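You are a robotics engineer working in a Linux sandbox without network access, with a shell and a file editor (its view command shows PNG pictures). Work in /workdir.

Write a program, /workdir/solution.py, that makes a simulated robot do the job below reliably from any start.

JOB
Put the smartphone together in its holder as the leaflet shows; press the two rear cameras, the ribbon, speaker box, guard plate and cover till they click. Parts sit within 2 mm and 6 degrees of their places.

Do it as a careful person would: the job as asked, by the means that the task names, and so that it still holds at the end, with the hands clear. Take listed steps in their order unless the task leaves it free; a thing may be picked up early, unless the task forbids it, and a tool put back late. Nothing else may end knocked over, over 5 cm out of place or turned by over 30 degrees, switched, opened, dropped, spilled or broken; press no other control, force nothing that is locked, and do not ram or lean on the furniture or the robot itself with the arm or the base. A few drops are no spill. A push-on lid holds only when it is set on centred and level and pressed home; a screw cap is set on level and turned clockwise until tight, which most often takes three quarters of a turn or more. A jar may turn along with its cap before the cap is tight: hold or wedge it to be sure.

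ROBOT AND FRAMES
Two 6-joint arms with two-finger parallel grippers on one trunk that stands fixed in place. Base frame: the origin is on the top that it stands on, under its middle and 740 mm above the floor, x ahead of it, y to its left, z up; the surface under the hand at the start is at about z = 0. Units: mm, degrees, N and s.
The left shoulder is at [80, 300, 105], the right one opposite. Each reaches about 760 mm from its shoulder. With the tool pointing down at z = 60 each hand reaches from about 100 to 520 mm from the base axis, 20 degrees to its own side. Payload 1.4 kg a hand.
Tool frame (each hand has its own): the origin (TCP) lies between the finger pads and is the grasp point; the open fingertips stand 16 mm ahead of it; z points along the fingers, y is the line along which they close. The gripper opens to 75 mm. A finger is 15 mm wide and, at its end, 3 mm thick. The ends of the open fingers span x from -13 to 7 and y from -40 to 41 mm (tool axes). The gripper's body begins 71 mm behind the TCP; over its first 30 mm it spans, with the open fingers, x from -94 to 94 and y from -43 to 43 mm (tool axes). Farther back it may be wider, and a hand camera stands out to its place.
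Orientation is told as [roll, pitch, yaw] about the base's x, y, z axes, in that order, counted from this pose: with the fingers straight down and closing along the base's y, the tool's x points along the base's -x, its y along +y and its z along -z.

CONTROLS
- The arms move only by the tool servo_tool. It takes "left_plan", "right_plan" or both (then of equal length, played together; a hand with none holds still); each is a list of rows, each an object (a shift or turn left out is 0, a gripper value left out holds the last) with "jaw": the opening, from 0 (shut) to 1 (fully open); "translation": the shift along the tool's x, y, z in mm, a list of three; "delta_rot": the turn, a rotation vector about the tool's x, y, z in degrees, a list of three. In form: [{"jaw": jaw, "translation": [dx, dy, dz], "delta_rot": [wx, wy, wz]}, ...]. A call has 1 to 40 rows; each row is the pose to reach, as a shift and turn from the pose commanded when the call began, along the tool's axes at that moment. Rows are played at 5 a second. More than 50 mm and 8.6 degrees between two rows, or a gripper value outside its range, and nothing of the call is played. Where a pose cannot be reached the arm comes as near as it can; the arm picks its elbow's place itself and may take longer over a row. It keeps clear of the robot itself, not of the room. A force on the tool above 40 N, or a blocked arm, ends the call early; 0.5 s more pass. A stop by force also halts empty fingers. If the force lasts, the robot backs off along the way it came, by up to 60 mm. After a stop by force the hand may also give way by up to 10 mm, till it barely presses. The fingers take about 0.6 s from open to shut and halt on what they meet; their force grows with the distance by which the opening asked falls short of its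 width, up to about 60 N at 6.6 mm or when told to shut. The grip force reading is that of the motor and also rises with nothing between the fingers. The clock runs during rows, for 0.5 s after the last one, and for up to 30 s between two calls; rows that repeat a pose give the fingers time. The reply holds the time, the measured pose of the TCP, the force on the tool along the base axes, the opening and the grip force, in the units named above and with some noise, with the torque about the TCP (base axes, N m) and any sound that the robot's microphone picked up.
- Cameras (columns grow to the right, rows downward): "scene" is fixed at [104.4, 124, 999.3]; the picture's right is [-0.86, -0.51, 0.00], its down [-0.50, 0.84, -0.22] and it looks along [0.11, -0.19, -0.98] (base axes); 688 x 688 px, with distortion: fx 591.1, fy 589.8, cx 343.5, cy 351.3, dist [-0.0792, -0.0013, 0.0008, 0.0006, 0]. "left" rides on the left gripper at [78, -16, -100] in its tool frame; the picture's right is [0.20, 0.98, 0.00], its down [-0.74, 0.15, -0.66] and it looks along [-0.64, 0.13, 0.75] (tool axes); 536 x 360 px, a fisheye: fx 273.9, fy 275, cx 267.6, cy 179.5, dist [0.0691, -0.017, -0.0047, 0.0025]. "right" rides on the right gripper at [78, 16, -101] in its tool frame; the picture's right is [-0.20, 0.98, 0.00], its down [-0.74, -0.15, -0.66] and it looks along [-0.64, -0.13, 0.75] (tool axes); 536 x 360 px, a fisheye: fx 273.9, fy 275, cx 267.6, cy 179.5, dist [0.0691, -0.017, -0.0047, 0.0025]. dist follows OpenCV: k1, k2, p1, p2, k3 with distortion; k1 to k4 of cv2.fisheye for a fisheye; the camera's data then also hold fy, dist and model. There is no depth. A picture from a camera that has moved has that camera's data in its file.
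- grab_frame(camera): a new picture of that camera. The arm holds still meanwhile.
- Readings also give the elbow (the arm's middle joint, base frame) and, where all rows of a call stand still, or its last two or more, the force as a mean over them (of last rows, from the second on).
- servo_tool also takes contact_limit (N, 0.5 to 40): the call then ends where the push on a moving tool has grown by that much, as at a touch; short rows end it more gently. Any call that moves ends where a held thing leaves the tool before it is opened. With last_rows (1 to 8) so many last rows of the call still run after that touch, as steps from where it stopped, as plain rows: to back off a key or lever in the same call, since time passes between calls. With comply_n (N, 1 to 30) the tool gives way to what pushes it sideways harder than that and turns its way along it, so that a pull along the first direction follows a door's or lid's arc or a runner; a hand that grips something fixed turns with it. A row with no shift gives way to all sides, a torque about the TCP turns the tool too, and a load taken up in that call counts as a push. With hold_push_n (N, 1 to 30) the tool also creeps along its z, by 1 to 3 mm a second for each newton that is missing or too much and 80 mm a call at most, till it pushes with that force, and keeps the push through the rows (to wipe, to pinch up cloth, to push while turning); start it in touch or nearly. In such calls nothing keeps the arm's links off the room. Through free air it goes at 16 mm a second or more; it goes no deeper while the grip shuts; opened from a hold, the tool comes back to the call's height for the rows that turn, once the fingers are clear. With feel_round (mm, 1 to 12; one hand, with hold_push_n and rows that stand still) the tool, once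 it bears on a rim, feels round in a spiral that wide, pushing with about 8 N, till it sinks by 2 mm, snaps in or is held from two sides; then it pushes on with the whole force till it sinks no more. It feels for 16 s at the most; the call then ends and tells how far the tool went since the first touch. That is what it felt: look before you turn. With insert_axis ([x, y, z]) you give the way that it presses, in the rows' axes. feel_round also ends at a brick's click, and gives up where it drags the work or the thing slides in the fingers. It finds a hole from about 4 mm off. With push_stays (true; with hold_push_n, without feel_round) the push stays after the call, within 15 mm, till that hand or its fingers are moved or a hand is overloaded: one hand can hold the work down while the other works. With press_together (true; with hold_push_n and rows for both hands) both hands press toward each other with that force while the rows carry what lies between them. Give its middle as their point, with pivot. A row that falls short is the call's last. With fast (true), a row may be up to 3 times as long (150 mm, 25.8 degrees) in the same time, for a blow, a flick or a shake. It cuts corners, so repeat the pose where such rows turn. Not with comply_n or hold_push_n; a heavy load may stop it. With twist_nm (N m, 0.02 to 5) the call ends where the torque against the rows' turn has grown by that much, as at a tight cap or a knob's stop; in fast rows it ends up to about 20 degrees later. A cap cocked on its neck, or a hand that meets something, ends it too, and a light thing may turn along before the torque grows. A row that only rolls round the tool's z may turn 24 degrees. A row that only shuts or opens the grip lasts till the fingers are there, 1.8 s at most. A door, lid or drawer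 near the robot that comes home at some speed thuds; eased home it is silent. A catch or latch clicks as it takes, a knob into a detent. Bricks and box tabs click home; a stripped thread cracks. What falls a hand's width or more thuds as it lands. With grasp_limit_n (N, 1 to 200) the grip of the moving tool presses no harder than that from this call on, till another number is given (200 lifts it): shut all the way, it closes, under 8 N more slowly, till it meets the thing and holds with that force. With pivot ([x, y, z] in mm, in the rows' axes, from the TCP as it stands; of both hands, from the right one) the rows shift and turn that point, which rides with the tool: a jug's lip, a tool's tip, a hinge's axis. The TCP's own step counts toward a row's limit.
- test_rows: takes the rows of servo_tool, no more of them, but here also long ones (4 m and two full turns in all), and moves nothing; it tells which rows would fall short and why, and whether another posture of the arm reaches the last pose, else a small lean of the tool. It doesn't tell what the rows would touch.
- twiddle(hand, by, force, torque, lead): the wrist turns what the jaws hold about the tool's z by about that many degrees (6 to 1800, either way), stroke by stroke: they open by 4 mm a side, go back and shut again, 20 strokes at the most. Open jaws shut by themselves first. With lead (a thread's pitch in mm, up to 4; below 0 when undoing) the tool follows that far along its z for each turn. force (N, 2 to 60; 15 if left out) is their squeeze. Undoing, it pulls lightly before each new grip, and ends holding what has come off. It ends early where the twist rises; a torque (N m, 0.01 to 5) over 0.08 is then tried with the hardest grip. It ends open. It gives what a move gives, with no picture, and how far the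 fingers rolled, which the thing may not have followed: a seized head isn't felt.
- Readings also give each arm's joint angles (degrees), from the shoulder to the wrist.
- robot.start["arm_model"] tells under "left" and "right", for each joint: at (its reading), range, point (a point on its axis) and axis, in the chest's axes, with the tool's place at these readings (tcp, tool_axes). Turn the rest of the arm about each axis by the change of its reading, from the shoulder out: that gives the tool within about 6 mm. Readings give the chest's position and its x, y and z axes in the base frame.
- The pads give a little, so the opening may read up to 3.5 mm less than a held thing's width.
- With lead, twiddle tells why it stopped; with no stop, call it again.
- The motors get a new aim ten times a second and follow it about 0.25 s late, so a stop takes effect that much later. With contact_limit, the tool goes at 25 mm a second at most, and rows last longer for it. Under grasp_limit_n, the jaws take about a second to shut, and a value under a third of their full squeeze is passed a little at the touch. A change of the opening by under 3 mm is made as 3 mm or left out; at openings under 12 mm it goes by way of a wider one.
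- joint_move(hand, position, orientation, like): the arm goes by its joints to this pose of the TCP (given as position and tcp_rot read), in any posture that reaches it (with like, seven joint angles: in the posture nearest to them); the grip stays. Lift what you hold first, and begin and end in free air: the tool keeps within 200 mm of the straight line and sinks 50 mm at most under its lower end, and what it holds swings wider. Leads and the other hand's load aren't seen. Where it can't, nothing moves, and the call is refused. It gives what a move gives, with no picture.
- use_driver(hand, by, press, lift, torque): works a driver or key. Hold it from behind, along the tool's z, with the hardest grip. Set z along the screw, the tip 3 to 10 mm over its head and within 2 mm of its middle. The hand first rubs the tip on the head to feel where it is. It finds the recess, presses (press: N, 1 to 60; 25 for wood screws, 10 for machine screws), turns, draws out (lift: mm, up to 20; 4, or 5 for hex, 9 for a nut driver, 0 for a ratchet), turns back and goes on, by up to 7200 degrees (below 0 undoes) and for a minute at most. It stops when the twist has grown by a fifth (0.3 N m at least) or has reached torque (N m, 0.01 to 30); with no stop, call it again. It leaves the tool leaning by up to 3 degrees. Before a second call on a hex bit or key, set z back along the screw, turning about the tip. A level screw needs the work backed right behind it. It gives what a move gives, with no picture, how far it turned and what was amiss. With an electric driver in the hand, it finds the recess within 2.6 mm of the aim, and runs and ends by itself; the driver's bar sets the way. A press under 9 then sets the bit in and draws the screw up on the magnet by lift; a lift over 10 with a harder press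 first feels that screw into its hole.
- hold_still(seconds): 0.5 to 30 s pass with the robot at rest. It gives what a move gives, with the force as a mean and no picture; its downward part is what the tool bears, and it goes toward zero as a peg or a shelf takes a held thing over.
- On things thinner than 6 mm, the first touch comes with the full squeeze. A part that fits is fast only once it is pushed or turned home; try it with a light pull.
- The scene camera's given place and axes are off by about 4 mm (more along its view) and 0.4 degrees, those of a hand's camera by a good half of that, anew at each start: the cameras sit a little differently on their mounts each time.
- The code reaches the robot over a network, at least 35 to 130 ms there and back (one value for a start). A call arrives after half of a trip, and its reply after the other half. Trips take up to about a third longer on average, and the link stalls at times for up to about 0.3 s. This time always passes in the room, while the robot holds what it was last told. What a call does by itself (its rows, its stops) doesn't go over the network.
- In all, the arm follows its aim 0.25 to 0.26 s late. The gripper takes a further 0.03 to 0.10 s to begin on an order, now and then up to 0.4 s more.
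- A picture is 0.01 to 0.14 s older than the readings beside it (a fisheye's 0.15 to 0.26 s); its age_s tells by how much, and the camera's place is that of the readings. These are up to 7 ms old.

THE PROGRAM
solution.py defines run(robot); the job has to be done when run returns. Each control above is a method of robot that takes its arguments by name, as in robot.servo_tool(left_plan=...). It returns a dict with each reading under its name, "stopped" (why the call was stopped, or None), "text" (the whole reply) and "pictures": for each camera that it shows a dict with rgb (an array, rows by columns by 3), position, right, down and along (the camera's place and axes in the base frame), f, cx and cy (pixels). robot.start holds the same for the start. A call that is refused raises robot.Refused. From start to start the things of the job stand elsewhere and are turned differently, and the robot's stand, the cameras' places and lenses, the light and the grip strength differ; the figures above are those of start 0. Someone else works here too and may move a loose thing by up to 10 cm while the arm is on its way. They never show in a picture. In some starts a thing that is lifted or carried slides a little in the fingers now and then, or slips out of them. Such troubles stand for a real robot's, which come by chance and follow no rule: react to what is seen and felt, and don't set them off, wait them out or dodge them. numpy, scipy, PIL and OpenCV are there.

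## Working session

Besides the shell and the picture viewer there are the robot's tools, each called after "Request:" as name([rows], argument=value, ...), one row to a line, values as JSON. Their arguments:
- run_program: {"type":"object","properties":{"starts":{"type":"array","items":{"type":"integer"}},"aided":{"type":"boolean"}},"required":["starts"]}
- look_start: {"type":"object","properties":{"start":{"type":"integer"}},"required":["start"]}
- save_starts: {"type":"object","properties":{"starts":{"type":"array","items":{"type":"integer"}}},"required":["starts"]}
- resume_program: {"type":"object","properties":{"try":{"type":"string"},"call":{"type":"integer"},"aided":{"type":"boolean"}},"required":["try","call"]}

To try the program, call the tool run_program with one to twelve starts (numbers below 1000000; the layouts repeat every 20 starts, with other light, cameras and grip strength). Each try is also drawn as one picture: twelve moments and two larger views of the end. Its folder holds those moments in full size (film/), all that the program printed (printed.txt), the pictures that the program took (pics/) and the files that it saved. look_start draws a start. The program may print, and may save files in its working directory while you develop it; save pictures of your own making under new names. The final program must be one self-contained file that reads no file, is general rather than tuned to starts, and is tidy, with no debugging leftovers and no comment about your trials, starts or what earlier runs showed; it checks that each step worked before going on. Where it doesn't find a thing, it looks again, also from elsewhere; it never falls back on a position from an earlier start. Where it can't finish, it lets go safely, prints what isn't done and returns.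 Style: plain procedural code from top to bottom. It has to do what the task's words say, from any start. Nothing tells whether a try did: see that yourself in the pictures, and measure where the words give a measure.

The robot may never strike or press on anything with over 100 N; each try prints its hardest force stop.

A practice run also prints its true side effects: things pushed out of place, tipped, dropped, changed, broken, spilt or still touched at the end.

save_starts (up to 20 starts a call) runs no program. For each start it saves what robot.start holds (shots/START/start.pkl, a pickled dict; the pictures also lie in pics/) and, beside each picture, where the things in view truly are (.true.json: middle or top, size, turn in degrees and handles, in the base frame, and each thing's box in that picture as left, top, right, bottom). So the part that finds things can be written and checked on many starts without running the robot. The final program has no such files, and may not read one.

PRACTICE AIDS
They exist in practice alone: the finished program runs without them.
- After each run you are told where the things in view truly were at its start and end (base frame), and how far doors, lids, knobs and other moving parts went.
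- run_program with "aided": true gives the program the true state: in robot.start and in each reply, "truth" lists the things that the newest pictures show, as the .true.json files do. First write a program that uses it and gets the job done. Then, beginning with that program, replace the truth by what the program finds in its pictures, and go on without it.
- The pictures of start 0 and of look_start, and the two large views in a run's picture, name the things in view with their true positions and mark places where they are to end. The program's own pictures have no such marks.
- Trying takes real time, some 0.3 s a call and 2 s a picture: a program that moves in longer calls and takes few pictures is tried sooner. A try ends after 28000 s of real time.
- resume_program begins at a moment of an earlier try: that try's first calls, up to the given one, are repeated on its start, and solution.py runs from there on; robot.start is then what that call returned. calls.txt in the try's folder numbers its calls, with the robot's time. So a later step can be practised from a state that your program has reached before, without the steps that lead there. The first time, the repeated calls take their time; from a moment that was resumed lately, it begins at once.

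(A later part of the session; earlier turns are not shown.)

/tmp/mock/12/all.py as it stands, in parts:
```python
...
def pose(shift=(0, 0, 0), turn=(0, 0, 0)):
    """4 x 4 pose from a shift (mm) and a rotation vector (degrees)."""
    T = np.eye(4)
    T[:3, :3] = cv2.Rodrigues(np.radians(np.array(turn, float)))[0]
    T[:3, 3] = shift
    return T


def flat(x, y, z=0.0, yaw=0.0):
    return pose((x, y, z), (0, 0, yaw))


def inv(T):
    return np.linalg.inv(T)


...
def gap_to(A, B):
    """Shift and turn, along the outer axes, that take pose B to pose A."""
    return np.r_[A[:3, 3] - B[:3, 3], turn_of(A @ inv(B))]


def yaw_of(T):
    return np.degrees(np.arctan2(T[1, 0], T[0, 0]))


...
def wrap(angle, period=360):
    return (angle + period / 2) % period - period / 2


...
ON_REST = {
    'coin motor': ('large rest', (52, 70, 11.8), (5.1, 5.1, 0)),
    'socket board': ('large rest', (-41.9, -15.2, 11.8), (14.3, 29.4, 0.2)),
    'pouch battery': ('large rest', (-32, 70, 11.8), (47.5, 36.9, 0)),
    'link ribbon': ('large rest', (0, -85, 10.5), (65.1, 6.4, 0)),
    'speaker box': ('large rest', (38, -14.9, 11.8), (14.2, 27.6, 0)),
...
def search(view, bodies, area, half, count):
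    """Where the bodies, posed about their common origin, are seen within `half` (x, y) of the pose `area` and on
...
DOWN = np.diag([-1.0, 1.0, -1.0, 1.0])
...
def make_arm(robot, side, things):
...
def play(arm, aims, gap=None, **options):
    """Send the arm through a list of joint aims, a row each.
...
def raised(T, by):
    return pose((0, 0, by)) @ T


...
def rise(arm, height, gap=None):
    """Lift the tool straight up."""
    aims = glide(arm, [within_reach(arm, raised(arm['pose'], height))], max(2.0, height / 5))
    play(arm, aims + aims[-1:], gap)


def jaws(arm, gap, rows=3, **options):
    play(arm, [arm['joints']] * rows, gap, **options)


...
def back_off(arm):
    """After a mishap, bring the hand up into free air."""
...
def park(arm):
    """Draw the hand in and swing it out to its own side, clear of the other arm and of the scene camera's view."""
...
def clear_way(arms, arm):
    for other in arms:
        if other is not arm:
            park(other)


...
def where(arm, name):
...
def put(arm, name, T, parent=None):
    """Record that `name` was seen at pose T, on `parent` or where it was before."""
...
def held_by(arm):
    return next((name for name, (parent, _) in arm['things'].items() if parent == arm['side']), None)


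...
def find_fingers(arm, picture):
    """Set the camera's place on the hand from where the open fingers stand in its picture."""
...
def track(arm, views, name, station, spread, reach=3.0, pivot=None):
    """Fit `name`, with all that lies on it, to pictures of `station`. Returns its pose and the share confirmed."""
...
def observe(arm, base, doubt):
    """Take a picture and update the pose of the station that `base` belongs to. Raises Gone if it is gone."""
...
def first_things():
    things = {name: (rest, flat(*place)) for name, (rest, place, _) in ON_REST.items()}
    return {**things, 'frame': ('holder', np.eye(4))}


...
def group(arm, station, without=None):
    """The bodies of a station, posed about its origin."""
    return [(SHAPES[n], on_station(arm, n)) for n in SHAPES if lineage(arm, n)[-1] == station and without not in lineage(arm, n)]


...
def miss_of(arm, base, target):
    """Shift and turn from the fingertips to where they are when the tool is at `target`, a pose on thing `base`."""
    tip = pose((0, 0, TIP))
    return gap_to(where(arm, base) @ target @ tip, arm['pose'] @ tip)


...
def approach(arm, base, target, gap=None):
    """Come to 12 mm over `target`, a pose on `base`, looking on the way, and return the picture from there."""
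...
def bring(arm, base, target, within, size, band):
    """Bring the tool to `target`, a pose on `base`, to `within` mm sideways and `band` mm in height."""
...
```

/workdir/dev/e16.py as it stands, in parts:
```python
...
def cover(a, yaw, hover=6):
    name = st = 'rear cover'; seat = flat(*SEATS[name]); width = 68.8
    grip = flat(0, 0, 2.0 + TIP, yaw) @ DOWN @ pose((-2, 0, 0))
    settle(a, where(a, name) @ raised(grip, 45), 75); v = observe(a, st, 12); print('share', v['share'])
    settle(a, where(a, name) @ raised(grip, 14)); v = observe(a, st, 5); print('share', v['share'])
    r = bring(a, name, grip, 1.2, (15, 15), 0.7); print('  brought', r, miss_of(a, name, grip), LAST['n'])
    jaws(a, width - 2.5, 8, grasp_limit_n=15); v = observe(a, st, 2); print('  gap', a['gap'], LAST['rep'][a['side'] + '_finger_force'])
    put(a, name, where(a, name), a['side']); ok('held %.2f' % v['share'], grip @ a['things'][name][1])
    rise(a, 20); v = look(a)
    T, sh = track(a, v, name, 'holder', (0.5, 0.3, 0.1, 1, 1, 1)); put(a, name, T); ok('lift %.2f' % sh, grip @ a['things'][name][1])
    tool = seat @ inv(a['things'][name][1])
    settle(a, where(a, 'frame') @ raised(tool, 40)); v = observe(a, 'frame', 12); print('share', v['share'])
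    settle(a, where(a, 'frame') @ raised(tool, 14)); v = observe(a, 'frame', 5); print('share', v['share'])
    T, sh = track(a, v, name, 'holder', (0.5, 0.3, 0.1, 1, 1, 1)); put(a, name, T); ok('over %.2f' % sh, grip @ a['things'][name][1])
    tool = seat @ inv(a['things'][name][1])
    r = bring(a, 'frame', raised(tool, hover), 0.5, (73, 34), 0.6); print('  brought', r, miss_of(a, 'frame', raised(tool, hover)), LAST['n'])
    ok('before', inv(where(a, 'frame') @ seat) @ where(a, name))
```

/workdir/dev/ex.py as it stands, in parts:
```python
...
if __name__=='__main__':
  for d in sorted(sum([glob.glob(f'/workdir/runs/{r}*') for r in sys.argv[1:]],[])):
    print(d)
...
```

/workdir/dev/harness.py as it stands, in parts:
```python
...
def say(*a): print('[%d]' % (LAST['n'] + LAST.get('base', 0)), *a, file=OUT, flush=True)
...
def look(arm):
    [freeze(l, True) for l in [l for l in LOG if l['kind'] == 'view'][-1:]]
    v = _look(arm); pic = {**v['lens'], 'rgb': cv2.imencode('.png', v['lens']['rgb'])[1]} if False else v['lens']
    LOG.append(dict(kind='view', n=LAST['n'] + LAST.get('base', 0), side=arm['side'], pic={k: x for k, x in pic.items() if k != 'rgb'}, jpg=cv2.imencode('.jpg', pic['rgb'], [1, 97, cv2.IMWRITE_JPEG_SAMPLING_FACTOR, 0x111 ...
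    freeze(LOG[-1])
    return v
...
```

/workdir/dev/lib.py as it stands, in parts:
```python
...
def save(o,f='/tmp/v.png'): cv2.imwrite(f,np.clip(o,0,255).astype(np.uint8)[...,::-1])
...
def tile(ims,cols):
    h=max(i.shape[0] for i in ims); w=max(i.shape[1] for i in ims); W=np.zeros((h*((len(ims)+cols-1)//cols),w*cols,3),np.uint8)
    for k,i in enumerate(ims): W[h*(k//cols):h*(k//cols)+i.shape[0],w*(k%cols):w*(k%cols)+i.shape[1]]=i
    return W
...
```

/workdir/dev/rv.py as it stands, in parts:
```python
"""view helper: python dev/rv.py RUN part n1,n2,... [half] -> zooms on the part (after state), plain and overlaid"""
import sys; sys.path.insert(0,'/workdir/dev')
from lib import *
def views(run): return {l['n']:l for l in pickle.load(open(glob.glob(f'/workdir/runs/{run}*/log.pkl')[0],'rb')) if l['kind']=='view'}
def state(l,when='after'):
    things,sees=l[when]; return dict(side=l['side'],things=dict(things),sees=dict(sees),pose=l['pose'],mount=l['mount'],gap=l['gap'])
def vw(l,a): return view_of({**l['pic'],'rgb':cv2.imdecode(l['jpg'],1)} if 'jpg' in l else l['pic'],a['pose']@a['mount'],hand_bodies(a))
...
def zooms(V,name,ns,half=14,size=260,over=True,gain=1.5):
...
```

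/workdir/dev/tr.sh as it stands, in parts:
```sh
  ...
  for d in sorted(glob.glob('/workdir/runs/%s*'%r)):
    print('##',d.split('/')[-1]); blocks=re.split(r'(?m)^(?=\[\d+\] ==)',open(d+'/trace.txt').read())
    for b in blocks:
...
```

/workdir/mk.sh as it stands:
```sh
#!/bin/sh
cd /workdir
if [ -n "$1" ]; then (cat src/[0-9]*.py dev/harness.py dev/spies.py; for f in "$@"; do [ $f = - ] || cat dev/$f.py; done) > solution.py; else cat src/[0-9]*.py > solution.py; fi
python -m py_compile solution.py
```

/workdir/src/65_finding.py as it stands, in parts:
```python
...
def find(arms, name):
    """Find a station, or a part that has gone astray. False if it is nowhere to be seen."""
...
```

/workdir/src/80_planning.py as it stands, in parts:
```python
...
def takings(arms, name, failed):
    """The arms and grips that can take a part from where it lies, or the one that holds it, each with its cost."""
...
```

```bash
cd /workdir && cat > dev/gr.py <<'EOF'
"""per part: gap, force, true tilt while held; true tilt / yaw after the drop"""
import sys,re; sys.path.insert(0,'/workdir/dev')
from rv import *
rows={}
for d in sorted(sum([glob.glob(f'/workdir/runs/{r}*') for r in sys.argv[1:]],[])):
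    C={l['n']:l for l in pickle.load(open(d+'/log.pkl','rb')) if l['kind']=='call'}; held=None
    for line in open(d+'/trace.txt'):
        n=int(line[1:line.index(']')])
        if '==' in line: name=line.split('== ')[1].strip()
        if ' plan ' in line: side=line.split()[2]; key=re.search(r'\((.*)\)',line).group(1).replace(' ','')
        m=re.search(r'held ([\d.]+) \[(.*)\] gap ([\d.]+) TRUE tilt (\d+)',line)
        if m: r=C[max(k for k in C if k<=n)]['rep']; held='%s/%.0fN up%.1f t%s'%(m.group(3),r[side+'_finger_force'],float(m.group(2).split()[2]),m.group(4))
        m=re.search(r'examined.*TRUE tilt (\d+).*yaw (.*)',line)
        if m and held: rows.setdefault(name,[]).append(held+'>%s,%d'%(m.group(1),wrap(float(m.group(2))))); held=None
for k,v in rows.items(): print('%-9s'%k[:9],' | '.join(v))
EOF
python dev/gr.py 028
```

```text
coin moto 8.8/11N up1.0 t20>0,1 | 9.0/17N up0.4 t14>0,0 | 8.6/37N up0.5 t4>0,-2 | 9.0/16N up1.4 t10>0,0 | 8.8/30N up0.3 t1>0,-1 | 8.6/40N up0.7 t4>0,-1
selfie ca 7.3/13N up1.5 t3>0,1 | 7.0/28N up1.1 t3>0,1 | 6.8/40N up1.0 t4>0,-1 | 6.8/44N up0.1 t2>0,0 | 6.8/39N up0.2 t1>0,0 | 6.8/42N up0.4 t1>0,-1
ear speak 13.2/14N up1.0 t9>0,0 | 13.1/16N up1.5 t5>0,-1 | 13.3/9N up-0.0 t3>0,1 | 6.8/29N up1.1 t5>0,0 | 13.2/12N up1.8 t8>32,-2 | 6.8/41N up0.4 t4>0,1
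socket bo 22.4/13N up0.9 t6>0,0 | 22.7/14N up-0.3 t1>0,0 | 22.7/16N up-0.2 t2>0,1 | 23.0/11N up-0.1 t1>8,-3 | 22.9/14N up0.1 t1>0,0 | 22.7/16N up-0.1 t1>0,0
motherboa 30.8/14N up0.1 t1>0,0 | 30.7/14N up-0.1 t2>0,0 | 30.2/10N up-0.4 t1>0,1 | 30.6/16N up-0.1 t1>0,1 | 30.8/13N up-0.0 t2>0,0
small cam 9.2/10N up0.4 t2>0,-1 | 9.3/11N up-0.0 t2>0,-1 | 9.0/34N up-0.2 t3>0,-1 | 8.8/31N up-0.2 t2>0,0
large cam 12.1/17N up0.4 t1>0,0 | 12.2/17N up0.2 t2>0,1 | 12.2/18N up0.1 t1>0,90 | 12.2/16N up0.3 t3>0,0 | 12.1/17N up-0.8 t7>0,-1
pouch bat 55.2/14N up0.4 t0>0,0 | 68.3/12N up-0.9 t2>0,0 | 68.0/16N up-1.6 t2>0,0 | 68.2/12N up0.2 t1>0,0
link ribb 8.3/34N up0.3 t19>0,-150 | 9.0/32N up0.1 t1>0,0 | 8.6/33N up-0.1 t8>0,0 | 8.1/31N up-0.0 t23>0,-1
guard pla 30.7/15N up0.1 t0>0,0 | 31.0/15N up0.3 t2>0,0 | 31.2/10N up0.1 t0>0,0
speaker b 22.6/14N up0.1 t0>0,0 | 41.8/15N up0.4 t1>0,0 | 42.0/15N up1.1 t1>0,0
finger re 12.0/10N up0.7 t6>0,0 | 11.9/11N up-0.2 t8>0,-1 | 11.9/20N up-1.1 t5>0,-1
rear cove 68.2/12N up0.5 t0>0,0 | 68.4/13N up0.1 t0>0,0 | 68.4/17N up-0.3 t0>0,0 | 68.2/12N up1.0 t0>0,0
```

```bash
cd /workdir && cat > dev/t3.py <<'EOF'
VAR = {'A': (2.5, 15), 'B': (1.3, 200), 'C': (99, 4), 'D': (2.5, 4), 'E': (0.7, 200)}
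def experiment(robot):
    things = first_things(); arms = [make_arm(robot, side, things) for side in ('left', 'right')]
    for arm in arms: park(arm); find_fingers(arm, look(arm)['lens'])
    for s in ('small rest', 'large rest'): find(arms, s)
    rng = np.random.default_rng(int(abs(robot.start['left_position'][2]) * 1000))
    for name in ('selfie camera', 'ear speaker', 'coin motor', 'link ribbon'):
        LAST['tag'] = name; rest, seat = ON_REST[name][0], flat(*ON_REST[name][1])
        cost, arm, grip = takings(arms, name, [])[0]; clear_way(arms, arm)
        for v in rng.permutation(list(VAR)):
            try:
                view = approach(arm, name, grip['tool'], grip['opening'])
                T, share = track(arm, [view], name, rest, (1, 1, 0.01, 0.01, 0.01, 3), 6); put(arm, name, T)
                if share < 0.3 or LAST['truth'][name]['tilt'] > 3: break
                bring(arm, name, grip['tool'], 1.0, (12, 12), 0.5); m = miss_of(arm, name, grip['tool'])
                play(arm, [arm['joints']] * 8, max(0, grip['width'] - VAR[v][0]), grasp_limit_n=VAR[v][1])
                f0 = LAST['rep'][arm['side'] + '_finger_force']; observe(arm, name, 2); t0 = LAST['truth'][name]['tilt']
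                error = gap_to(inv(arm['pose']) @ where(arm, name) @ grip['tool'], np.eye(4))
                arm['grip'] = {**grip, 'taken': pose(error[:3] * (1, 0, 1), error[3:] * (0, 1, 0)) @ inv(grip['tool'])}
                things[name] = arm['side'], arm['grip']['taken']
                rise(arm, 8); view = observe(arm, rest, 5)
                T, share = track(arm, [view], name, rest, (0.2, 0.15, 1.0, 1, 3, 0.5), 4, where(arm, name) @ flat(0, 0, 0, grip['key'][1])); put(arm, name, T)
                say('GRIP', name.split()[0], v, grip['key'][1], 'miss %.1f %.1f %.1f' % tuple((arm['pose'][:3, :3].T @ m[:3])), 'gap', arm['gap'], 'F', f0, LAST['rep'][arm['side'] + '_finger_force'], 'up %.1f' % (inv(arm['grip']['taken']) @ things[name][1])[2, 3], 'tilt', t0, LAST['truth'][name]['tilt'], LAST['truth'][name]['foot_top_z'])
                bring(arm, rest, raised(seat @ inv(things[name][1]), 1.0), 0.8, (5, 5), 0.7)
                jaws(arm, grip['width'] + 5, 4); things[name] = rest, seat; rise(arm, 8, grip['opening'])
            except (Gone, Mishap) as e:
                say('trouble', repr(e)); break
        things[name] = rest, seat; jaws(arm, 30); back_off(arm)
EOF
./mk.sh t3
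```

```text
(no output)
```

Request:
run_program(starts=[0,9,10,11,16,17], aided=true)

```text
start 0: the program ran to its end; ended at 359 s after 263 calls; force stops 0; side effects: none; picture: runs/029_start0/film.png
truly, at the start (base frame, mm): ear speaker middle [290.0, 238.0, 13.0], turned -92.0 degrees; selfie camera middle [287.0, 183.0, 13.0], turned -92.0 degrees; coin motor middle [391.0, -366.0, 13.0], turned -90.0 degrees; motherboard middle [375.0, 221.0, 12.0], turned -92.0 degrees; socket board middle [306.0, -273.0, 13.0], turned -90.0 degrees; pouch battery middle [391.0, -282.0, 13.0], turned -90.0 degrees; finger reader middle [285.0, 128.0, 12.0], turned -92.0 degrees; large camera middle [224.0, 225.0, 15.0], turned -92.0 degrees; small camera middle [221.0, 150.0, 14.0], turned -92.0 degrees; link ribbon middle [236.0, -315.0, 10.0], turned -90.0 degrees; speaker box middle [306.0, -353.0, 12.0], turned -90.0 degrees; guard plate middle [369.0, 141.0, 12.0], turned -92.0 degrees; rear cover middle [433.0, -97.0, 4.0], turned 99.0 degrees; large parts rest middle [321.0, -315.0, 6.0], turned -90.0 degrees; green slim plug middle [395.0, 406.0, 4.0], turned -90.0 degrees; small parts rest middle [302.0, 182.0, 6.0], turned -92.0 degrees
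truly, at the end (base frame, mm): ear speaker middle [289.0, 239.0, 13.0], turned -92.0 degrees; selfie camera middle [274.0, 184.0, 6.0], turned -92.0 degrees; coin motor middle [381.0, -367.0, 6.0], turned -99.0 degrees; motherboard middle [375.0, 221.0, 12.0], turned -92.0 degrees; socket board middle [306.0, -273.0, 13.0], turned -90.0 degrees; pouch battery middle [392.0, -282.0, 13.0], turned -90.0 degrees; finger reader middle [285.0, 128.0, 12.0], turned -92.0 degrees; large camera middle [224.0, 225.0, 15.0], turned -92.0 degrees; small camera middle [221.0, 150.0, 14.0], turned -92.0 degrees; link ribbon middle [242.0, -315.0, 8.0], turned -90.0 degrees; speaker box middle [307.0, -353.0, 12.0], turned -90.0 degrees; guard plate middle [369.0, 141.0, 12.0], turned -92.0 degrees; rear cover middle [433.0, -97.0, 4.0], turned 99.0 degrees; large parts rest middle [321.0, -315.0, 6.0], turned -90.0 degrees; green dock lead middle [290.0, 425.0, 2.0]; yellow dock lead middle [290.0, 514.0, 2.0]
real s 460 cpu 14 calls 263 sim 358.6

start 9: the program ran to its end; ended at 321 s after 226 calls; force stops 0; side effects: none; picture: runs/029_start9/film.png
truly, at the start (base frame, mm): ear speaker middle [276.0, 248.0, 13.0], turned -75.0 degrees; selfie camera middle [290.0, 194.0, 13.0], turned -75.0 degrees; coin motor middle [389.0, -344.0, 13.0], turned -87.0 degrees; motherboard middle [363.0, 257.0, 12.0], turned -75.0 degrees; socket board middle [298.0, -255.0, 13.0], turned -87.0 degrees; pouch battery middle [384.0, -260.0, 13.0], turned -87.0 degrees; finger reader middle [304.0, 141.0, 12.0], turned -75.0 degrees; large camera middle [217.0, 217.0, 15.0], turned -75.0 degrees; small camera middle [236.0, 144.0, 14.0], turned -75.0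 degrees; link ribbon middle [231.0, -301.0, 10.0], turned -87.0 degrees; speaker box middle [303.0, -335.0, 12.0], turned -87.0 degrees; guard plate middle [380.0, 179.0, 12.0], turned -75.0 degrees; rear cover middle [441.0, -83.0, 4.0], turned -85.0 degrees; large parts rest middle [316.0, -296.0, 6.0], turned -87.0 degrees; green slim plug middle [395.0, 406.0, 4.0], turned -90.0 degrees; small parts rest middle [305.0, 198.0, 6.0], turned -75.0 degrees
truly, at the end (base frame, mm): ear speaker middle [276.0, 248.0, 13.0], turned -76.0 degrees; selfie camera middle [290.0, 194.0, 13.0], turned -75.0 degrees; coin motor middle [379.0, -344.0, 6.0], turned -99.0 degrees; motherboard middle [363.0, 257.0, 12.0], turned -75.0 degrees; socket board middle [298.0, -255.0, 13.0], turned -87.0 degrees; pouch battery middle [384.0, -260.0, 13.0], turned -87.0 degrees; finger reader middle [304.0, 141.0, 12.0], turned -75.0 degrees; large camera middle [217.0, 217.0, 15.0], turned -75.0 degrees; small camera middle [236.0, 144.0, 14.0], turned -75.0 degrees; link ribbon middle [231.0, -301.0, 10.0], turned -87.0 degrees; speaker box middle [302.0, -335.0, 12.0], turned -87.0 degrees; guard plate middle [380.0, 179.0, 12.0], turned -75.0 degrees; rear cover middle [441.0, -83.0, 4.0], turned -85.0 degrees; large parts rest middle [315.0, -296.0, 6.0], turned -87.0 degrees; green dock lead middle [290.0, 425.0, 2.0]; yellow dock lead middle [290.0, 514.0, 2.0]
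real s 402 cpu 13 calls 226 sim 320.8

start 10: the program ran to its end; ended at 460 s after 326 calls; force stops 0; side effects: none; picture: runs/029_start10/film.png
truly, at the start (base frame, mm): ear speaker middle [207.0, 43.0, 13.0], turned -67.0 degrees; selfie camera middle [229.0, -8.0, 13.0], turned -67.0 degrees; coin motor middle [286.0, -565.0, 13.0], turned -121.0 degrees; motherboard middle [292.0, 64.0, 12.0], turned -67.0 degrees; socket board middle [261.0, -441.0, 13.0], turned -121.0 degrees; pouch battery middle [329.0, -493.0, 13.0], turned -121.0 degrees; finger reader middle [250.0, -59.0, 12.0], turned -67.0 degrees; large camera middle [153.0, 4.0, 15.0], turned -67.0 degrees; small camera middle [182.0, -66.0, 14.0], turned -67.0 degrees; link ribbon middle [179.0, -442.0, 10.0], turned -121.0 degrees; speaker box middle [220.0, -510.0, 12.0], turned -121.0 degrees; guard plate middle [320.0, -11.0, 12.0], turned -67.0 degrees; rear cover middle [427.0, -212.0, 6.0], turned 156.0 degrees; yellow round plug middle [397.0, 294.0, 5.0], turned -90.0 degrees; yellow wide plug middle [394.0, 334.0, 4.0], turned -90.0 degrees; green wide plug middle [394.0, 246.0, 4.0], turned -90.0 degrees
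truly, at the end (base frame, mm): ear speaker middle [205.0, 47.0, 8.0], turned -72.0 degrees; selfie camera middle [229.0, -8.0, 13.0], turned -69.0 degrees; coin motor middle [288.0, -566.0, 13.0], turned -111.0 degrees; motherboard middle [292.0, 64.0, 12.0], turned -67.0 degrees; socket board middle [261.0, -441.0, 13.0], turned -121.0 degrees; pouch battery middle [329.0, -493.0, 13.0], turned -121.0 degrees; finger reader middle [250.0, -59.0, 12.0], turned -67.0 degrees; large camera middle [153.0, 3.0, 15.0], turned -67.0 degrees; small camera middle [182.0, -66.0, 14.0], turned -67.0 degrees; link ribbon middle [180.0, -442.0, 10.0], turned -122.0 degrees; speaker box middle [221.0, -510.0, 12.0], turned -121.0 degrees; guard plate middle [320.0, -11.0, 12.0], turned -67.0 degrees; rear cover middle [427.0, -212.0, 6.0], turned 156.0 degrees; large parts rest middle [253.0, -485.0, 6.0], turned -121.0 degrees; black dock lead middle [290.0, 401.0, 2.0]; yellow dock lead middle [290.0, 314.0, 2.0]
real s 672 cpu 18 calls 326 sim 460.1

start 11: the program ran to its end; ended at 366 s after 263 calls; force stops 0; side effects: none; picture: runs/029_start11/film.png
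truly, at the start (base frame, mm): ear speaker middle [291.0, 276.0, 13.0], turned -88.0 degrees; selfie camera middle [293.0, 221.0, 13.0], turned -88.0 degrees; coin motor middle [398.0, -371.0, 13.0], turned -107.0 degrees; motherboard middle [378.0, 266.0, 12.0], turned -88.0 degrees; socket board middle [345.0, -256.0, 13.0], turned -107.0 degrees; pouch battery middle [423.0, -291.0, 13.0], turned -107.0 degrees; finger reader middle [295.0, 166.0, 12.0], turned -88.0 degrees; large camera middle [227.0, 258.0, 15.0], turned -88.0 degrees; small camera middle [230.0, 183.0, 14.0], turned -88.0 degrees; link ribbon middle [266.0, -275.0, 10.0], turned -107.0 degrees; speaker box middle [321.0, -332.0, 12.0], turned -107.0 degrees; guard plate middle [378.0, 186.0, 12.0], turned -88.0 degrees; rear cover middle [436.0, -27.0, 4.0], turned -97.0 degrees; large parts rest middle [347.0, -301.0, 6.0], turned -107.0 degrees; green slim plug middle [395.0, 406.0, 4.0], turned -90.0 degrees; small parts rest middle [308.0, 221.0, 6.0], turned -88.0 degrees
truly, at the end (base frame, mm): ear speaker middle [291.0, 276.0, 13.0], turned -87.0 degrees; selfie camera middle [294.0, 221.0, 13.0], turned -88.0 degrees; coin motor middle [399.0, -371.0, 13.0], turned -105.0 degrees; motherboard middle [378.0, 266.0, 12.0], turned -88.0 degrees; socket board middle [345.0, -256.0, 13.0], turned -107.0 degrees; pouch battery middle [423.0, -291.0, 13.0], turned -107.0 degrees; finger reader middle [295.0, 166.0, 12.0], turned -88.0 degrees; large camera middle [227.0, 258.0, 15.0], turned -88.0 degrees; small camera middle [230.0, 183.0, 14.0], turned -88.0 degrees; link ribbon middle [265.0, -276.0, 12.0], turned -107.0 degrees; speaker box middle [321.0, -332.0, 12.0], turned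 -107.0 degrees; guard plate middle [378.0, 186.0, 12.0], turned -88.0 degrees; rear cover middle [436.0, -27.0, 4.0], turned -97.0 degrees; large parts rest middle [347.0, -300.0, 6.0], turned -107.0 degrees; yellow dock lead middle [290.0, 514.0, 2.0]; green dock lead middle [290.0, 425.0, 2.0]
real s 494 cpu 15 calls 263 sim 365.8

start 16: the program ran to its end; ended at 276 s after 194 calls; force stops 0; side effects: none; picture: runs/029_start16/film.png
truly, at the start (base frame, mm): ear speaker middle [305.0, 272.0, 13.0], turned -66.0 degrees; selfie camera middle [328.0, 222.0, 13.0], turned -66.0 degrees; coin motor middle [430.0, -317.0, 13.0], turned -86.0 degrees; motherboard middle [389.0, 296.0, 12.0], turned -66.0 degrees; socket board middle [338.0, -230.0, 13.0], turned -86.0 degrees; pouch battery middle [424.0, -233.0, 13.0], turned -86.0 degrees; finger reader middle [350.0, 172.0, 12.0], turned -66.0 degrees; large camera middle [252.0, 231.0, 15.0], turned -66.0 degrees; small camera middle [283.0, 163.0, 14.0], turned -66.0 degrees; link ribbon middle [272.0, -277.0, 10.0], turned -86.0 degrees; speaker box middle [344.0, -309.0, 12.0], turned -86.0 degrees; guard plate middle [419.0, 221.0, 12.0], turned -66.0 degrees; rear cover middle [446.0, -69.0, 4.0], turned -78.0 degrees; large parts rest middle [357.0, -270.0, 6.0], turned -86.0 degrees; small parts rest middle [341.0, 228.0, 6.0], turned -66.0 degrees; green slim plug middle [395.0, 406.0, 4.0], turned -90.0 degrees
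truly, at the end (base frame, mm): ear speaker middle [304.0, 273.0, 13.0], turned -65.0 degrees; selfie camera middle [332.0, 224.0, 8.0], turned -65.0 degrees; coin motor middle [417.0, -318.0, 6.0], turned -72.0 degrees; motherboard middle [389.0, 296.0, 12.0], turned -66.0 degrees; socket board middle [333.0, -232.0, 13.0], turned -84.0 degrees; pouch battery middle [417.0, -232.0, 13.0], turned -84.0 degrees; finger reader middle [350.0, 172.0, 12.0], turned -66.0 degrees; large camera middle [252.0, 231.0, 15.0], turned -66.0 degrees; small camera middle [283.0, 163.0, 14.0], turned -66.0 degrees; link ribbon middle [295.0, -278.0, 5.0], turned -90.0 degrees; speaker box middle [343.0, -311.0, 12.0], turned -84.0 degrees; guard plate middle [419.0, 221.0, 12.0], turned -66.0 degrees; rear cover middle [446.0, -69.0, 4.0], turned -78.0 degrees; large parts rest middle [349.0, -272.0, 6.0], turned -84.0 degrees; green dock lead middle [290.0, 425.0, 2.0]; yellow dock lead middle [290.0, 514.0, 2.0]
real s 362 cpu 12 calls 194 sim 276.3

start 17: the program ran to its end; ended at 227 s after 156 calls; force stops 0; side effects: none; picture: runs/029_start17/film.png
truly, at the start (base frame, mm): ear speaker middle [311.0, 262.0, 13.0], turned -112.0 degrees; selfie camera middle [291.0, 211.0, 13.0], turned -112.0 degrees; coin motor middle [405.0, -310.0, 13.0], turned -66.0 degrees; motherboard middle [386.0, 219.0, 12.0], turned -112.0 degrees; socket board middle [289.0, -258.0, 13.0], turned -66.0 degrees; pouch battery middle [372.0, -233.0, 13.0], turned -66.0 degrees; finger reader middle [271.0, 160.0, 12.0], turned -112.0 degrees; large camera middle [245.0, 272.0, 15.0], turned -112.0 degrees; small camera middle [218.0, 202.0, 14.0], turned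 -112.0 degrees; link ribbon middle [242.0, -324.0, 10.0], turned -66.0 degrees; speaker box middle [322.0, -331.0, 12.0], turned -66.0 degrees; guard plate middle [354.0, 145.0, 12.0], turned -112.0 degrees; rear cover middle [459.0, -27.0, 4.0], turned -101.0 degrees; large parts rest middle [320.0, -290.0, 6.0], turned -66.0 degrees; green slim plug middle [395.0, 406.0, 4.0], turned -90.0 degrees; small parts rest middle [305.0, 205.0, 6.0], turned -112.0 degrees
truly, at the end (base frame, mm): ear speaker middle [311.0, 262.0, 13.0], turned -111.0 degrees; selfie camera middle [291.0, 211.0, 13.0], turned -111.0 degrees; coin motor middle [394.0, -314.0, 6.0], turned -80.0 degrees; motherboard middle [386.0, 219.0, 12.0], turned -112.0 degrees; socket board middle [289.0, -258.0, 13.0], turned -66.0 degrees; pouch battery middle [372.0, -233.0, 13.0], turned -66.0 degrees; finger reader middle [271.0, 160.0, 12.0], turned -112.0 degrees; large camera middle [245.0, 272.0, 15.0], turned -112.0 degrees; small camera middle [218.0, 202.0, 14.0], turned -112.0 degrees; link ribbon middle [251.0, -320.0, 5.0], turned -66.0 degrees; speaker box middle [322.0, -331.0, 12.0], turned -66.0 degrees; guard plate middle [354.0, 145.0, 12.0], turned -112.0 degrees; rear cover middle [459.0, -27.0, 4.0], turned -101.0 degrees; large parts rest middle [320.0, -290.0, 6.0], turned -66.0 degrees; green dock lead middle [290.0, 425.0, 2.0]; yellow dock lead middle [290.0, 514.0, 2.0]
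real s 270 cpu 9 calls 156 sim 227.4
```

```bash
cd /workdir && grep -H "GRIP" runs/029*/trace.txt | sed 's/runs.029_start//; s/.trace.txt:/ /; s/GRIP//' | awk '{s=$1; $1=""; print $0, "s" s}' | awk '{n=$1;$1="";print $0,n}' | sort -k1,2 | cut -c1-110; grep -H "trouble\|>>" runs/029*/trace.txt | cut -c10-150
```

```text
 coin A 0 miss -0.0 0.6 -0.3 gap 9.0 F 13.1 13.4 up 1.3 tilt 9 8 [17.0, 21.0] s0 [123]
 coin A 0 miss -0.6 0.9 -2.4 gap 8.9 F 20.0 19.7 up 1.5 tilt 7 6 [17.0, 21.0] s9 [191]
 coin A 0 miss 0.1 0.2 0.5 gap 8.6 F 0.1 25.2 up -0.2 tilt 0 0 [17.0, 20.0] s11 [224]
 coin A 0 miss 0.4 -0.5 0.4 gap 9.1 F 11.8 12.3 up 0.2 tilt 8 8 [16.0, 20.0] s10 [179]
 coin B 0 miss -0.2 0.5 0.1 gap 9.1 F 7.2 7.4 up 1.7 tilt 13 12 [17.0, 22.0] s17 [108]
 coin B 0 miss -0.3 1.0 0.1 gap 9.6 F 0.1 0.1 up -0.5 tilt 81 50 [9.0, 20.0] s9 [207]
 coin B 0 miss 0.2 0.7 0.1 gap 9.4 F 5.6 5.0 up 1.3 tilt 6 5 [17.0, 21.0] s10 [243]
 coin B 0 miss 0.6 0.7 0.2 gap 9.5 F 0.0 0.1 up -1.0 tilt 49 180 [4.0, 7.0] s0 [177]
 coin B 180 miss -0.4 -0.6 0.0 gap 8.4 F 0.1 0.0 up -0.8 tilt 88 80 [10.0, 22.0] s16 [136]
 coin C 0 miss -0.0 -0.1 0.1 gap 8.8 F 32.7 32.8 up 0.3 tilt 1 0 [16.0, 19.0] s0 [163]
 coin C 0 miss 0.2 0.5 0.1 gap 8.6 F 26.8 26.8 up -0.4 tilt 0 0 [17.0, 20.0] s11 [176]
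 coin C 0 miss 0.7 0.9 0.0 gap 8.6 F 31.3 30.7 up 1.4 tilt 9 9 [17.0, 22.0] s10 [223]
 coin D 0 miss -0.1 0.3 -0.1 gap 8.5 F 27.9 27.8 up 0.4 tilt 8 8 [16.0, 20.0] s0 [137]
 coin D 0 miss -0.5 -0.8 -0.2 gap 8.8 F 17.3 17.1 up 1.0 tilt 7 7 [19.0, 23.0] s11 [190]
 coin D 0 miss -0.9 0.8 -0.0 gap 8.9 F 27.1 27.3 up -0.1 tilt 0 0 [16.0, 20.0] s9 [155]
 coin D 0 miss 0.2 0.6 0.3 gap 8.6 F 27.9 27.7 up -0.1 tilt 3 3 [17.0, 20.0] s10 [195]
 coin D 180 miss 0.5 0.6 0.2 gap 8.1 F 0.0 0.0 up 0.6 tilt 0 0 [4.0, 7.0] s16 [150]
 coin E 0 miss -0.0 0.3 0.3 gap 9.5 F 2.3 2.6 up 0.7 tilt 3 2 [16.0, 19.0] s0 [149]
 coin E 0 miss -0.3 0.7 -0.2 gap 9.6 F 1.7 1.5 up 1.9 tilt 7 7 [17.0, 21.0] s10 [209]
 coin E 0 miss -0.4 -0.2 0.1 gap 9.7 F 1.3 1.9 up 0.3 tilt 8 8 [16.0, 21.0] s11 [206]
 coin E 0 miss 0.2 -1.0 0.4 gap 9.6 F 1.8 1.3 up 0.9 tilt 11 10 [15.0, 21.0] s9 [171]
 coin E 0 miss 0.4 0.6 0.1 gap 10.1 F 0.0 0.1 up -0.2 tilt 0 180 [4.0, 7.0] s17 [124]
 ear A 0 miss -0.9 0.8 -0.2 gap 13.2 F 14.1 14.4 up 1.9 tilt 6 6 [19.0, 23.0] s11 [99]
 ear A 0 miss 0.1 -0.0 -0.1 gap 13.3 F 13.3 13.7 up -0.3 tilt 0 0 [17.0, 20.0] s16 [99]
 ear A 0 miss 0.5 0.4 -1.3 gap 13.5 F 9.8 11.1 up 0.5 tilt 3 2 [18.0, 21.0] s9 [88]
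 ear A 180 miss -0.3 0.9 0.4 gap 13.1 F 14.4 13.7 up 0.8 tilt 5 5 [17.0, 22.0] s17 [80]
 ear B 0 miss -0.0 -0.2 0.5 gap 13.5 F 7.0 6.8 up 0.8 tilt 3 3 [18.0, 22.0] s9 [134]
 ear B 0 miss 0.0 -0.8 -0.4 gap 13.4 F 6.6 6.5 up 2.2 tilt 10 10 [19.0, 25.0] s11 [113]
 ear B 0 miss 0.4 -0.4 0.0 gap 13.6 F 4.5 5.2 up 1.6 tilt 6 6 [18.0, 23.0] s16 [67]
 ear C 0 miss -0.5 0.4 -0.2 gap 13.4 F 6.4 6.4 up -0.1 tilt 1 1 [18.0, 22.0] s11 [139]
 ear C 0 miss 0.0 -0.3 -0.2 gap 13.5 F 5.7 5.6 up 2.1 tilt 18 18 [19.0, 26.0] s0 [83]
 ear C 0 miss 0.3 0.6 -0.1 gap 13.5 F 7.3 6.8 up 0.5 tilt 6 6 [17.0, 22.0] s9 [120]
 ear C 0 miss 0.8 0.1 -0.4 gap 13.6 F 6.7 6.9 up -0.3 tilt 0 0 [16.0, 20.0] s16 [113]
 ear C 180 miss 0.0 0.4 0.1 gap 13.4 F 6.6 6.4 up 1.2 tilt 5 6 [18.0, 22.0] s17 [68]
 ear C 270 miss 0.9 0.2 -0.4 gap 6.7 F 47.4 46.9 up 1.8 tilt 5 4 [19.0, 22.0] s10 [122]
 ear D 0 miss -0.1 -0.1 -0.3 gap 13.5 F 6.3 6.2 up 1.0 tilt 5 5 [18.0, 23.0] s9 [102]
 ear D 0 miss -0.6 0.5 -0.0 gap 13.6 F 6.6 6.2 up 0.2 tilt 1 1 [17.0, 21.0] s16 [51]
 ear D 0 miss -0.8 -0.1 0.2 gap 13.7 F 5.2 5.8 up 0.6 tilt 4 4 [18.0, 22.0] s11 [125]
 ear D 0 miss 0.5 -0.3 -0.3 gap 13.5 F 8.1 7.5 up 1.5 tilt 4 4 [19.0, 23.0] s0 [71]
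 ear D 180 miss -0.6 0.5 -0.1 gap 13.4 F 7.2 6.7 up 1.7 tilt 7 7 [19.0, 24.0] s17 [40]
 ear D 270 miss 0.9 0.9 0.2 gap 7.0 F 43.6 44.5 up 1.9 tilt 5 4 [19.0, 23.0] s10 [110]
 ear E 0 miss -0.4 0.2 0.1 gap 13.5 F 4.8 5.0 up 1.0 tilt 2 2 [18.0, 21.0] s9 [72]
 ear E 0 miss -0.6 0.3 0.0 gap 13.3 F 12.0 12.0 up 0.7 tilt 9 9 [17.0, 22.0] s16 [85]
 ear E 0 miss -0.6 0.5 0.4 gap 12.8 F 51.2 51.1 up 0.7 tilt 2 2 [19.0, 23.0] s11 [157]
 ear E 0 miss 0.0 -0.5 -0.4 gap 13.0 F 13.7 14.0 up 1.3 tilt 6 6 [18.0, 23.0] s0 [97]
 ear E 180 miss 0.3 -0.2 -0.3 gap 13.1 F 13.3 13.7 up -0.3 tilt 0 0 [18.0, 21.0] s17 [54]
 ear E 270 miss 0.3 -0.1 -0.1 gap 7.9 F 40.7 0.0 up 1.1 tilt 0 0 [11.0, 14.0] s10 [136]
 link A 0 miss 0.5 0.2 -0.2 gap 9.4 F 17.0 17.3 up 0.3 tilt 0 0 [15.0, 18.0] s10 [282]
 link A 0 miss 0.9 -0.5 -0.3 gap 8.8 F 19.8 19.4 up 0.1 tilt 11 11 [15.0, 20.0] s0 [220]
 link B 0 miss 0.3 0.7 -0.4 gap 8.2 F 0.2 0.1 up -3.1 tilt 37 0 [9.0, 12.0] s17 [145]
 link C 0 miss -0.4 0.1 -0.4 gap 6.4 F 39.2 39.6 up -1.9 tilt 125 126 [15.0, 25.0] s16 [171]
 link C 0 miss -0.6 0.2 -0.2 gap 8.8 F 24.2 25.0 up 1.0 tilt 10 10 [16.0, 21.0] s0 [200]
 link C 0 miss 0.3 0.1 -0.4 gap 9.1 F 27.2 27.3 up 0.9 tilt 3 3 [17.0, 20.0] s10 [262]
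 link D 0 miss -0.0 0.9 0.3 gap 7.0 F 0.1 0.0 up -1.9 tilt 48 0 [9.0, 12.0] s0 [246]
 link D 0 miss -1.0 0.7 -0.3 gap 8.6 F 38.2 38.4 up 1.8 tilt 11 11 [15.0, 21.0] s10 [298]
 link D 180 miss -0.1 0.6 0.5 gap 9.0 F 43.7 6.4 up 0.8 tilt 165 165 [19.0, 25.0] s11 [252]
 selfie A 0 miss -0.0 -0.3 0.2 gap 6.9 F 39.4 39.4 up 0.7 tilt 5 5 [18.0, 21.0] s11 [40]
 selfie A 0 miss -0.0 0.1 0.3 gap 6.9 F 43.4 42.9 up 0.1 tilt 0 0 [17.0, 20.0] s9 [44]
 selfie A 0 miss 0.8 0.2 -0.6 gap 7.0 F 22.4 22.2 up 1.0 tilt 5 5 [18.0, 22.0] s0 [32]
 selfie A 180 miss 0.7 0.1 0.3 gap 6.7 F 44.9 45.2 up 0.3 tilt 3 4 [19.0, 23.0] s10 [28]
 selfie B 0 miss 1.1 -0.6 0.5 gap 7.3 F 8.5 8.4 up 1.3 tilt 9 9 [19.0, 23.0] s11 [56]
 selfie C 0 miss -0.8 0.6 0.3 gap 7.9 F 2.2 3.0 up 0.7 tilt 5 4 [19.0, 22.0] s9 [30]
 selfie C 0 miss 0.2 -0.1 -0.4 gap 7.6 F 7.2 7.6 up -0.1 tilt 0 0 [18.0, 21.0] s11 [28]
 selfie C 180 miss 0.2 0.0 -0.2 gap 7.4 F 7.3 6.8 up -0.1 tilt 0 0 [16.0, 19.0] s10 [64]
 selfie D 0 miss 0.2 -0.8 0.5 gap 7.1 F 27.1 27.9 up 0.8 tilt 17 18 [17.0, 23.0] s11 [70]
 selfie D 180 miss 0.3 -0.1 -0.1 gap 7.4 F 6.9 6.4 up 1.0 tilt 9 9 [18.0, 22.0] s10 [80]
 selfie E 0 miss -0.1 0.9 -0.4 gap 7.8 F 41.1 0.0 up 1.5 tilt 2 0 [11.0, 14.0] s0 [48]
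 selfie E 0 miss -0.2 0.2 0.3 gap 8.4 F 0.1 0.0 up -0.3 tilt 0 0 [11.0, 14.0] s11 [82]
 selfie E 0 miss 0.4 -0.9 -0.3 gap 7.8 F 34.8 0.0 up -0.1 tilt 2 0 [11.0, 14.0] s16 [26]
 selfie E 180 miss -0.0 -0.4 0.1 gap 7.7 F 3.1 2.5 up 0.2 tilt 2 3 [17.0, 20.0] s10 [48]
start0/trace.txt:[108]    >> stopped in row 8 (left hand): the held thing left the tool; the commanded pose is now the measured one
start0/trace.txt:[108] trouble Mishap('stopped in row 8 (left hand): the held thing left the tool; the commanded pose is now the measured one
start10/trace.txt:[95]    >> stopped in row 4 (right hand): the held thing left the tool; the commanded pose is now the measured one
start10/trace.txt:[95] trouble Mishap('stopped in row 4 (right hand): the held thing left the tool; the commanded pose is now the measured on
start10/trace.txt:[323]    >> stopped in row 5 (right hand): the held thing left the tool; the commanded pose is now the measured one
start10/trace.txt:[323] trouble Mishap('stopped in row 5 (right hand): the held thing left the tool; the commanded pose is now the measured o
start11/trace.txt:[235]    >> stopped in row 8 (right hand): the held thing left the tool; the commanded pose is now the measured one
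start11/trace.txt:[235] trouble Mishap('stopped in row 8 (right hand): the held thing left the tool; the commanded pose is now the measured o
start16/trace.txt:[191] trouble Mishap('the hand did not come to its place')
start17/trace.txt:[27]    >> stopped in row 5 (left hand): the held thing left the tool; the commanded pose is now the measured one
start17/trace.txt:[27] trouble Mishap('stopped in row 5 (left hand): the held thing left the tool; the commanded pose is now the measured one
start17/trace.txt:[91]    >> stopped in row 5 (left hand): the held thing left the tool; the commanded pose is now the measured one
start17/trace.txt:[91] trouble Mishap('stopped in row 5 (left hand): the held thing left the tool; the commanded pose is now the measured one
start9/trace.txt:[59]    >> stopped in row 5 (left hand): the held thing left the tool; the commanded pose is now the measured one
start9/trace.txt:[59] trouble Mishap('stopped in row 5 (left hand): the held thing left the tool; the commanded pose is now the measured one'
start9/trace.txt:[223]    >> stopped in row 4 (right hand): the held thing left the tool; the commanded pose is now the measured one
start9/trace.txt:[223] trouble Mishap('stopped in row 4 (right hand): the held thing left the tool; the commanded pose is now the measured on
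```

```bash
cd /workdir && cat > /tmp/s.py <<'EOF'
import sys,re; sys.path.insert(0,'/workdir/dev')
from rv import *
ims=[]
for run,name,n in (('029_start0','ear speaker',83),('029_start11','ear speaker',113),('029_start11','selfie camera',70),('029_start10','link ribbon',298),('029_start17','coin motor',108),('029_start0','link ribbon',220)):
    V=views(run); ns=sorted(k for k in V if k<=n)[-3:]
    ims+=zooms(V,name,ns[:2],10,260,True,1.8)[1:3]
save(tile(ims,6))
for d in sorted(glob.glob('runs/029*')):
    V=views(d.split('/')[-1])
    for line in open(d+'/trace.txt'):
        if 'GRIP' in line and ('ear' in line or 'link' in line):
            w=line.split(); n=int(w[0][1:-1]); t=int(w[w.index('tilt')+2])
            if not 4<t<30: continue
            l=V[n]; a=state(l); name=held_by(a); v=vw(l,a); piv=flat(*where(a,name)[:3,3],yaw_of(a['pose']@DOWN))
            T,sh=track(a,[v],name,ON_REST[name][0],(0.2,0.15,1.5,10,5,0.5),4,piv); e=gap_to(inv(piv)@T,np.eye(4))
            print(w[2],w[3],'miss y',w[7],'true',t,'fit %.2f roll %.0f pitch %.0f'%(sh,e[3],e[4]))
EOF
python /tmp/s.py
```

```text
ear C miss y -0.3 true 18 fit 0.86 roll 17 pitch 3
ear E miss y -0.5 true 6 fit 0.65 roll -5 pitch 3
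link C miss y 0.2 true 10 fit 0.68 roll -7 pitch 1
link A miss y -0.5 true 11 fit 0.71 roll 5 pitch 1
link D miss y 0.7 true 11 fit 0.72 roll -8 pitch -0
ear A miss y 0.8 true 6 fit 0.95 roll 1 pitch 1
ear B miss y -0.8 true 10 fit 0.94 roll -10 pitch 4
ear B miss y -0.4 true 6 fit 0.88 roll -3 pitch 4
ear E miss y 0.3 true 9 fit 0.84 roll 9 pitch 3
ear D miss y 0.5 true 7 fit 0.92 roll 5 pitch -4
ear C miss y 0.4 true 6 fit 0.94 roll 5 pitch -3
ear A miss y 0.9 true 5 fit 0.95 roll -4 pitch -12
ear D miss y -0.1 true 5 fit 0.96 roll -3 pitch 4
ear C miss y 0.6 true 6 fit 0.91 roll 6 pitch 5
```

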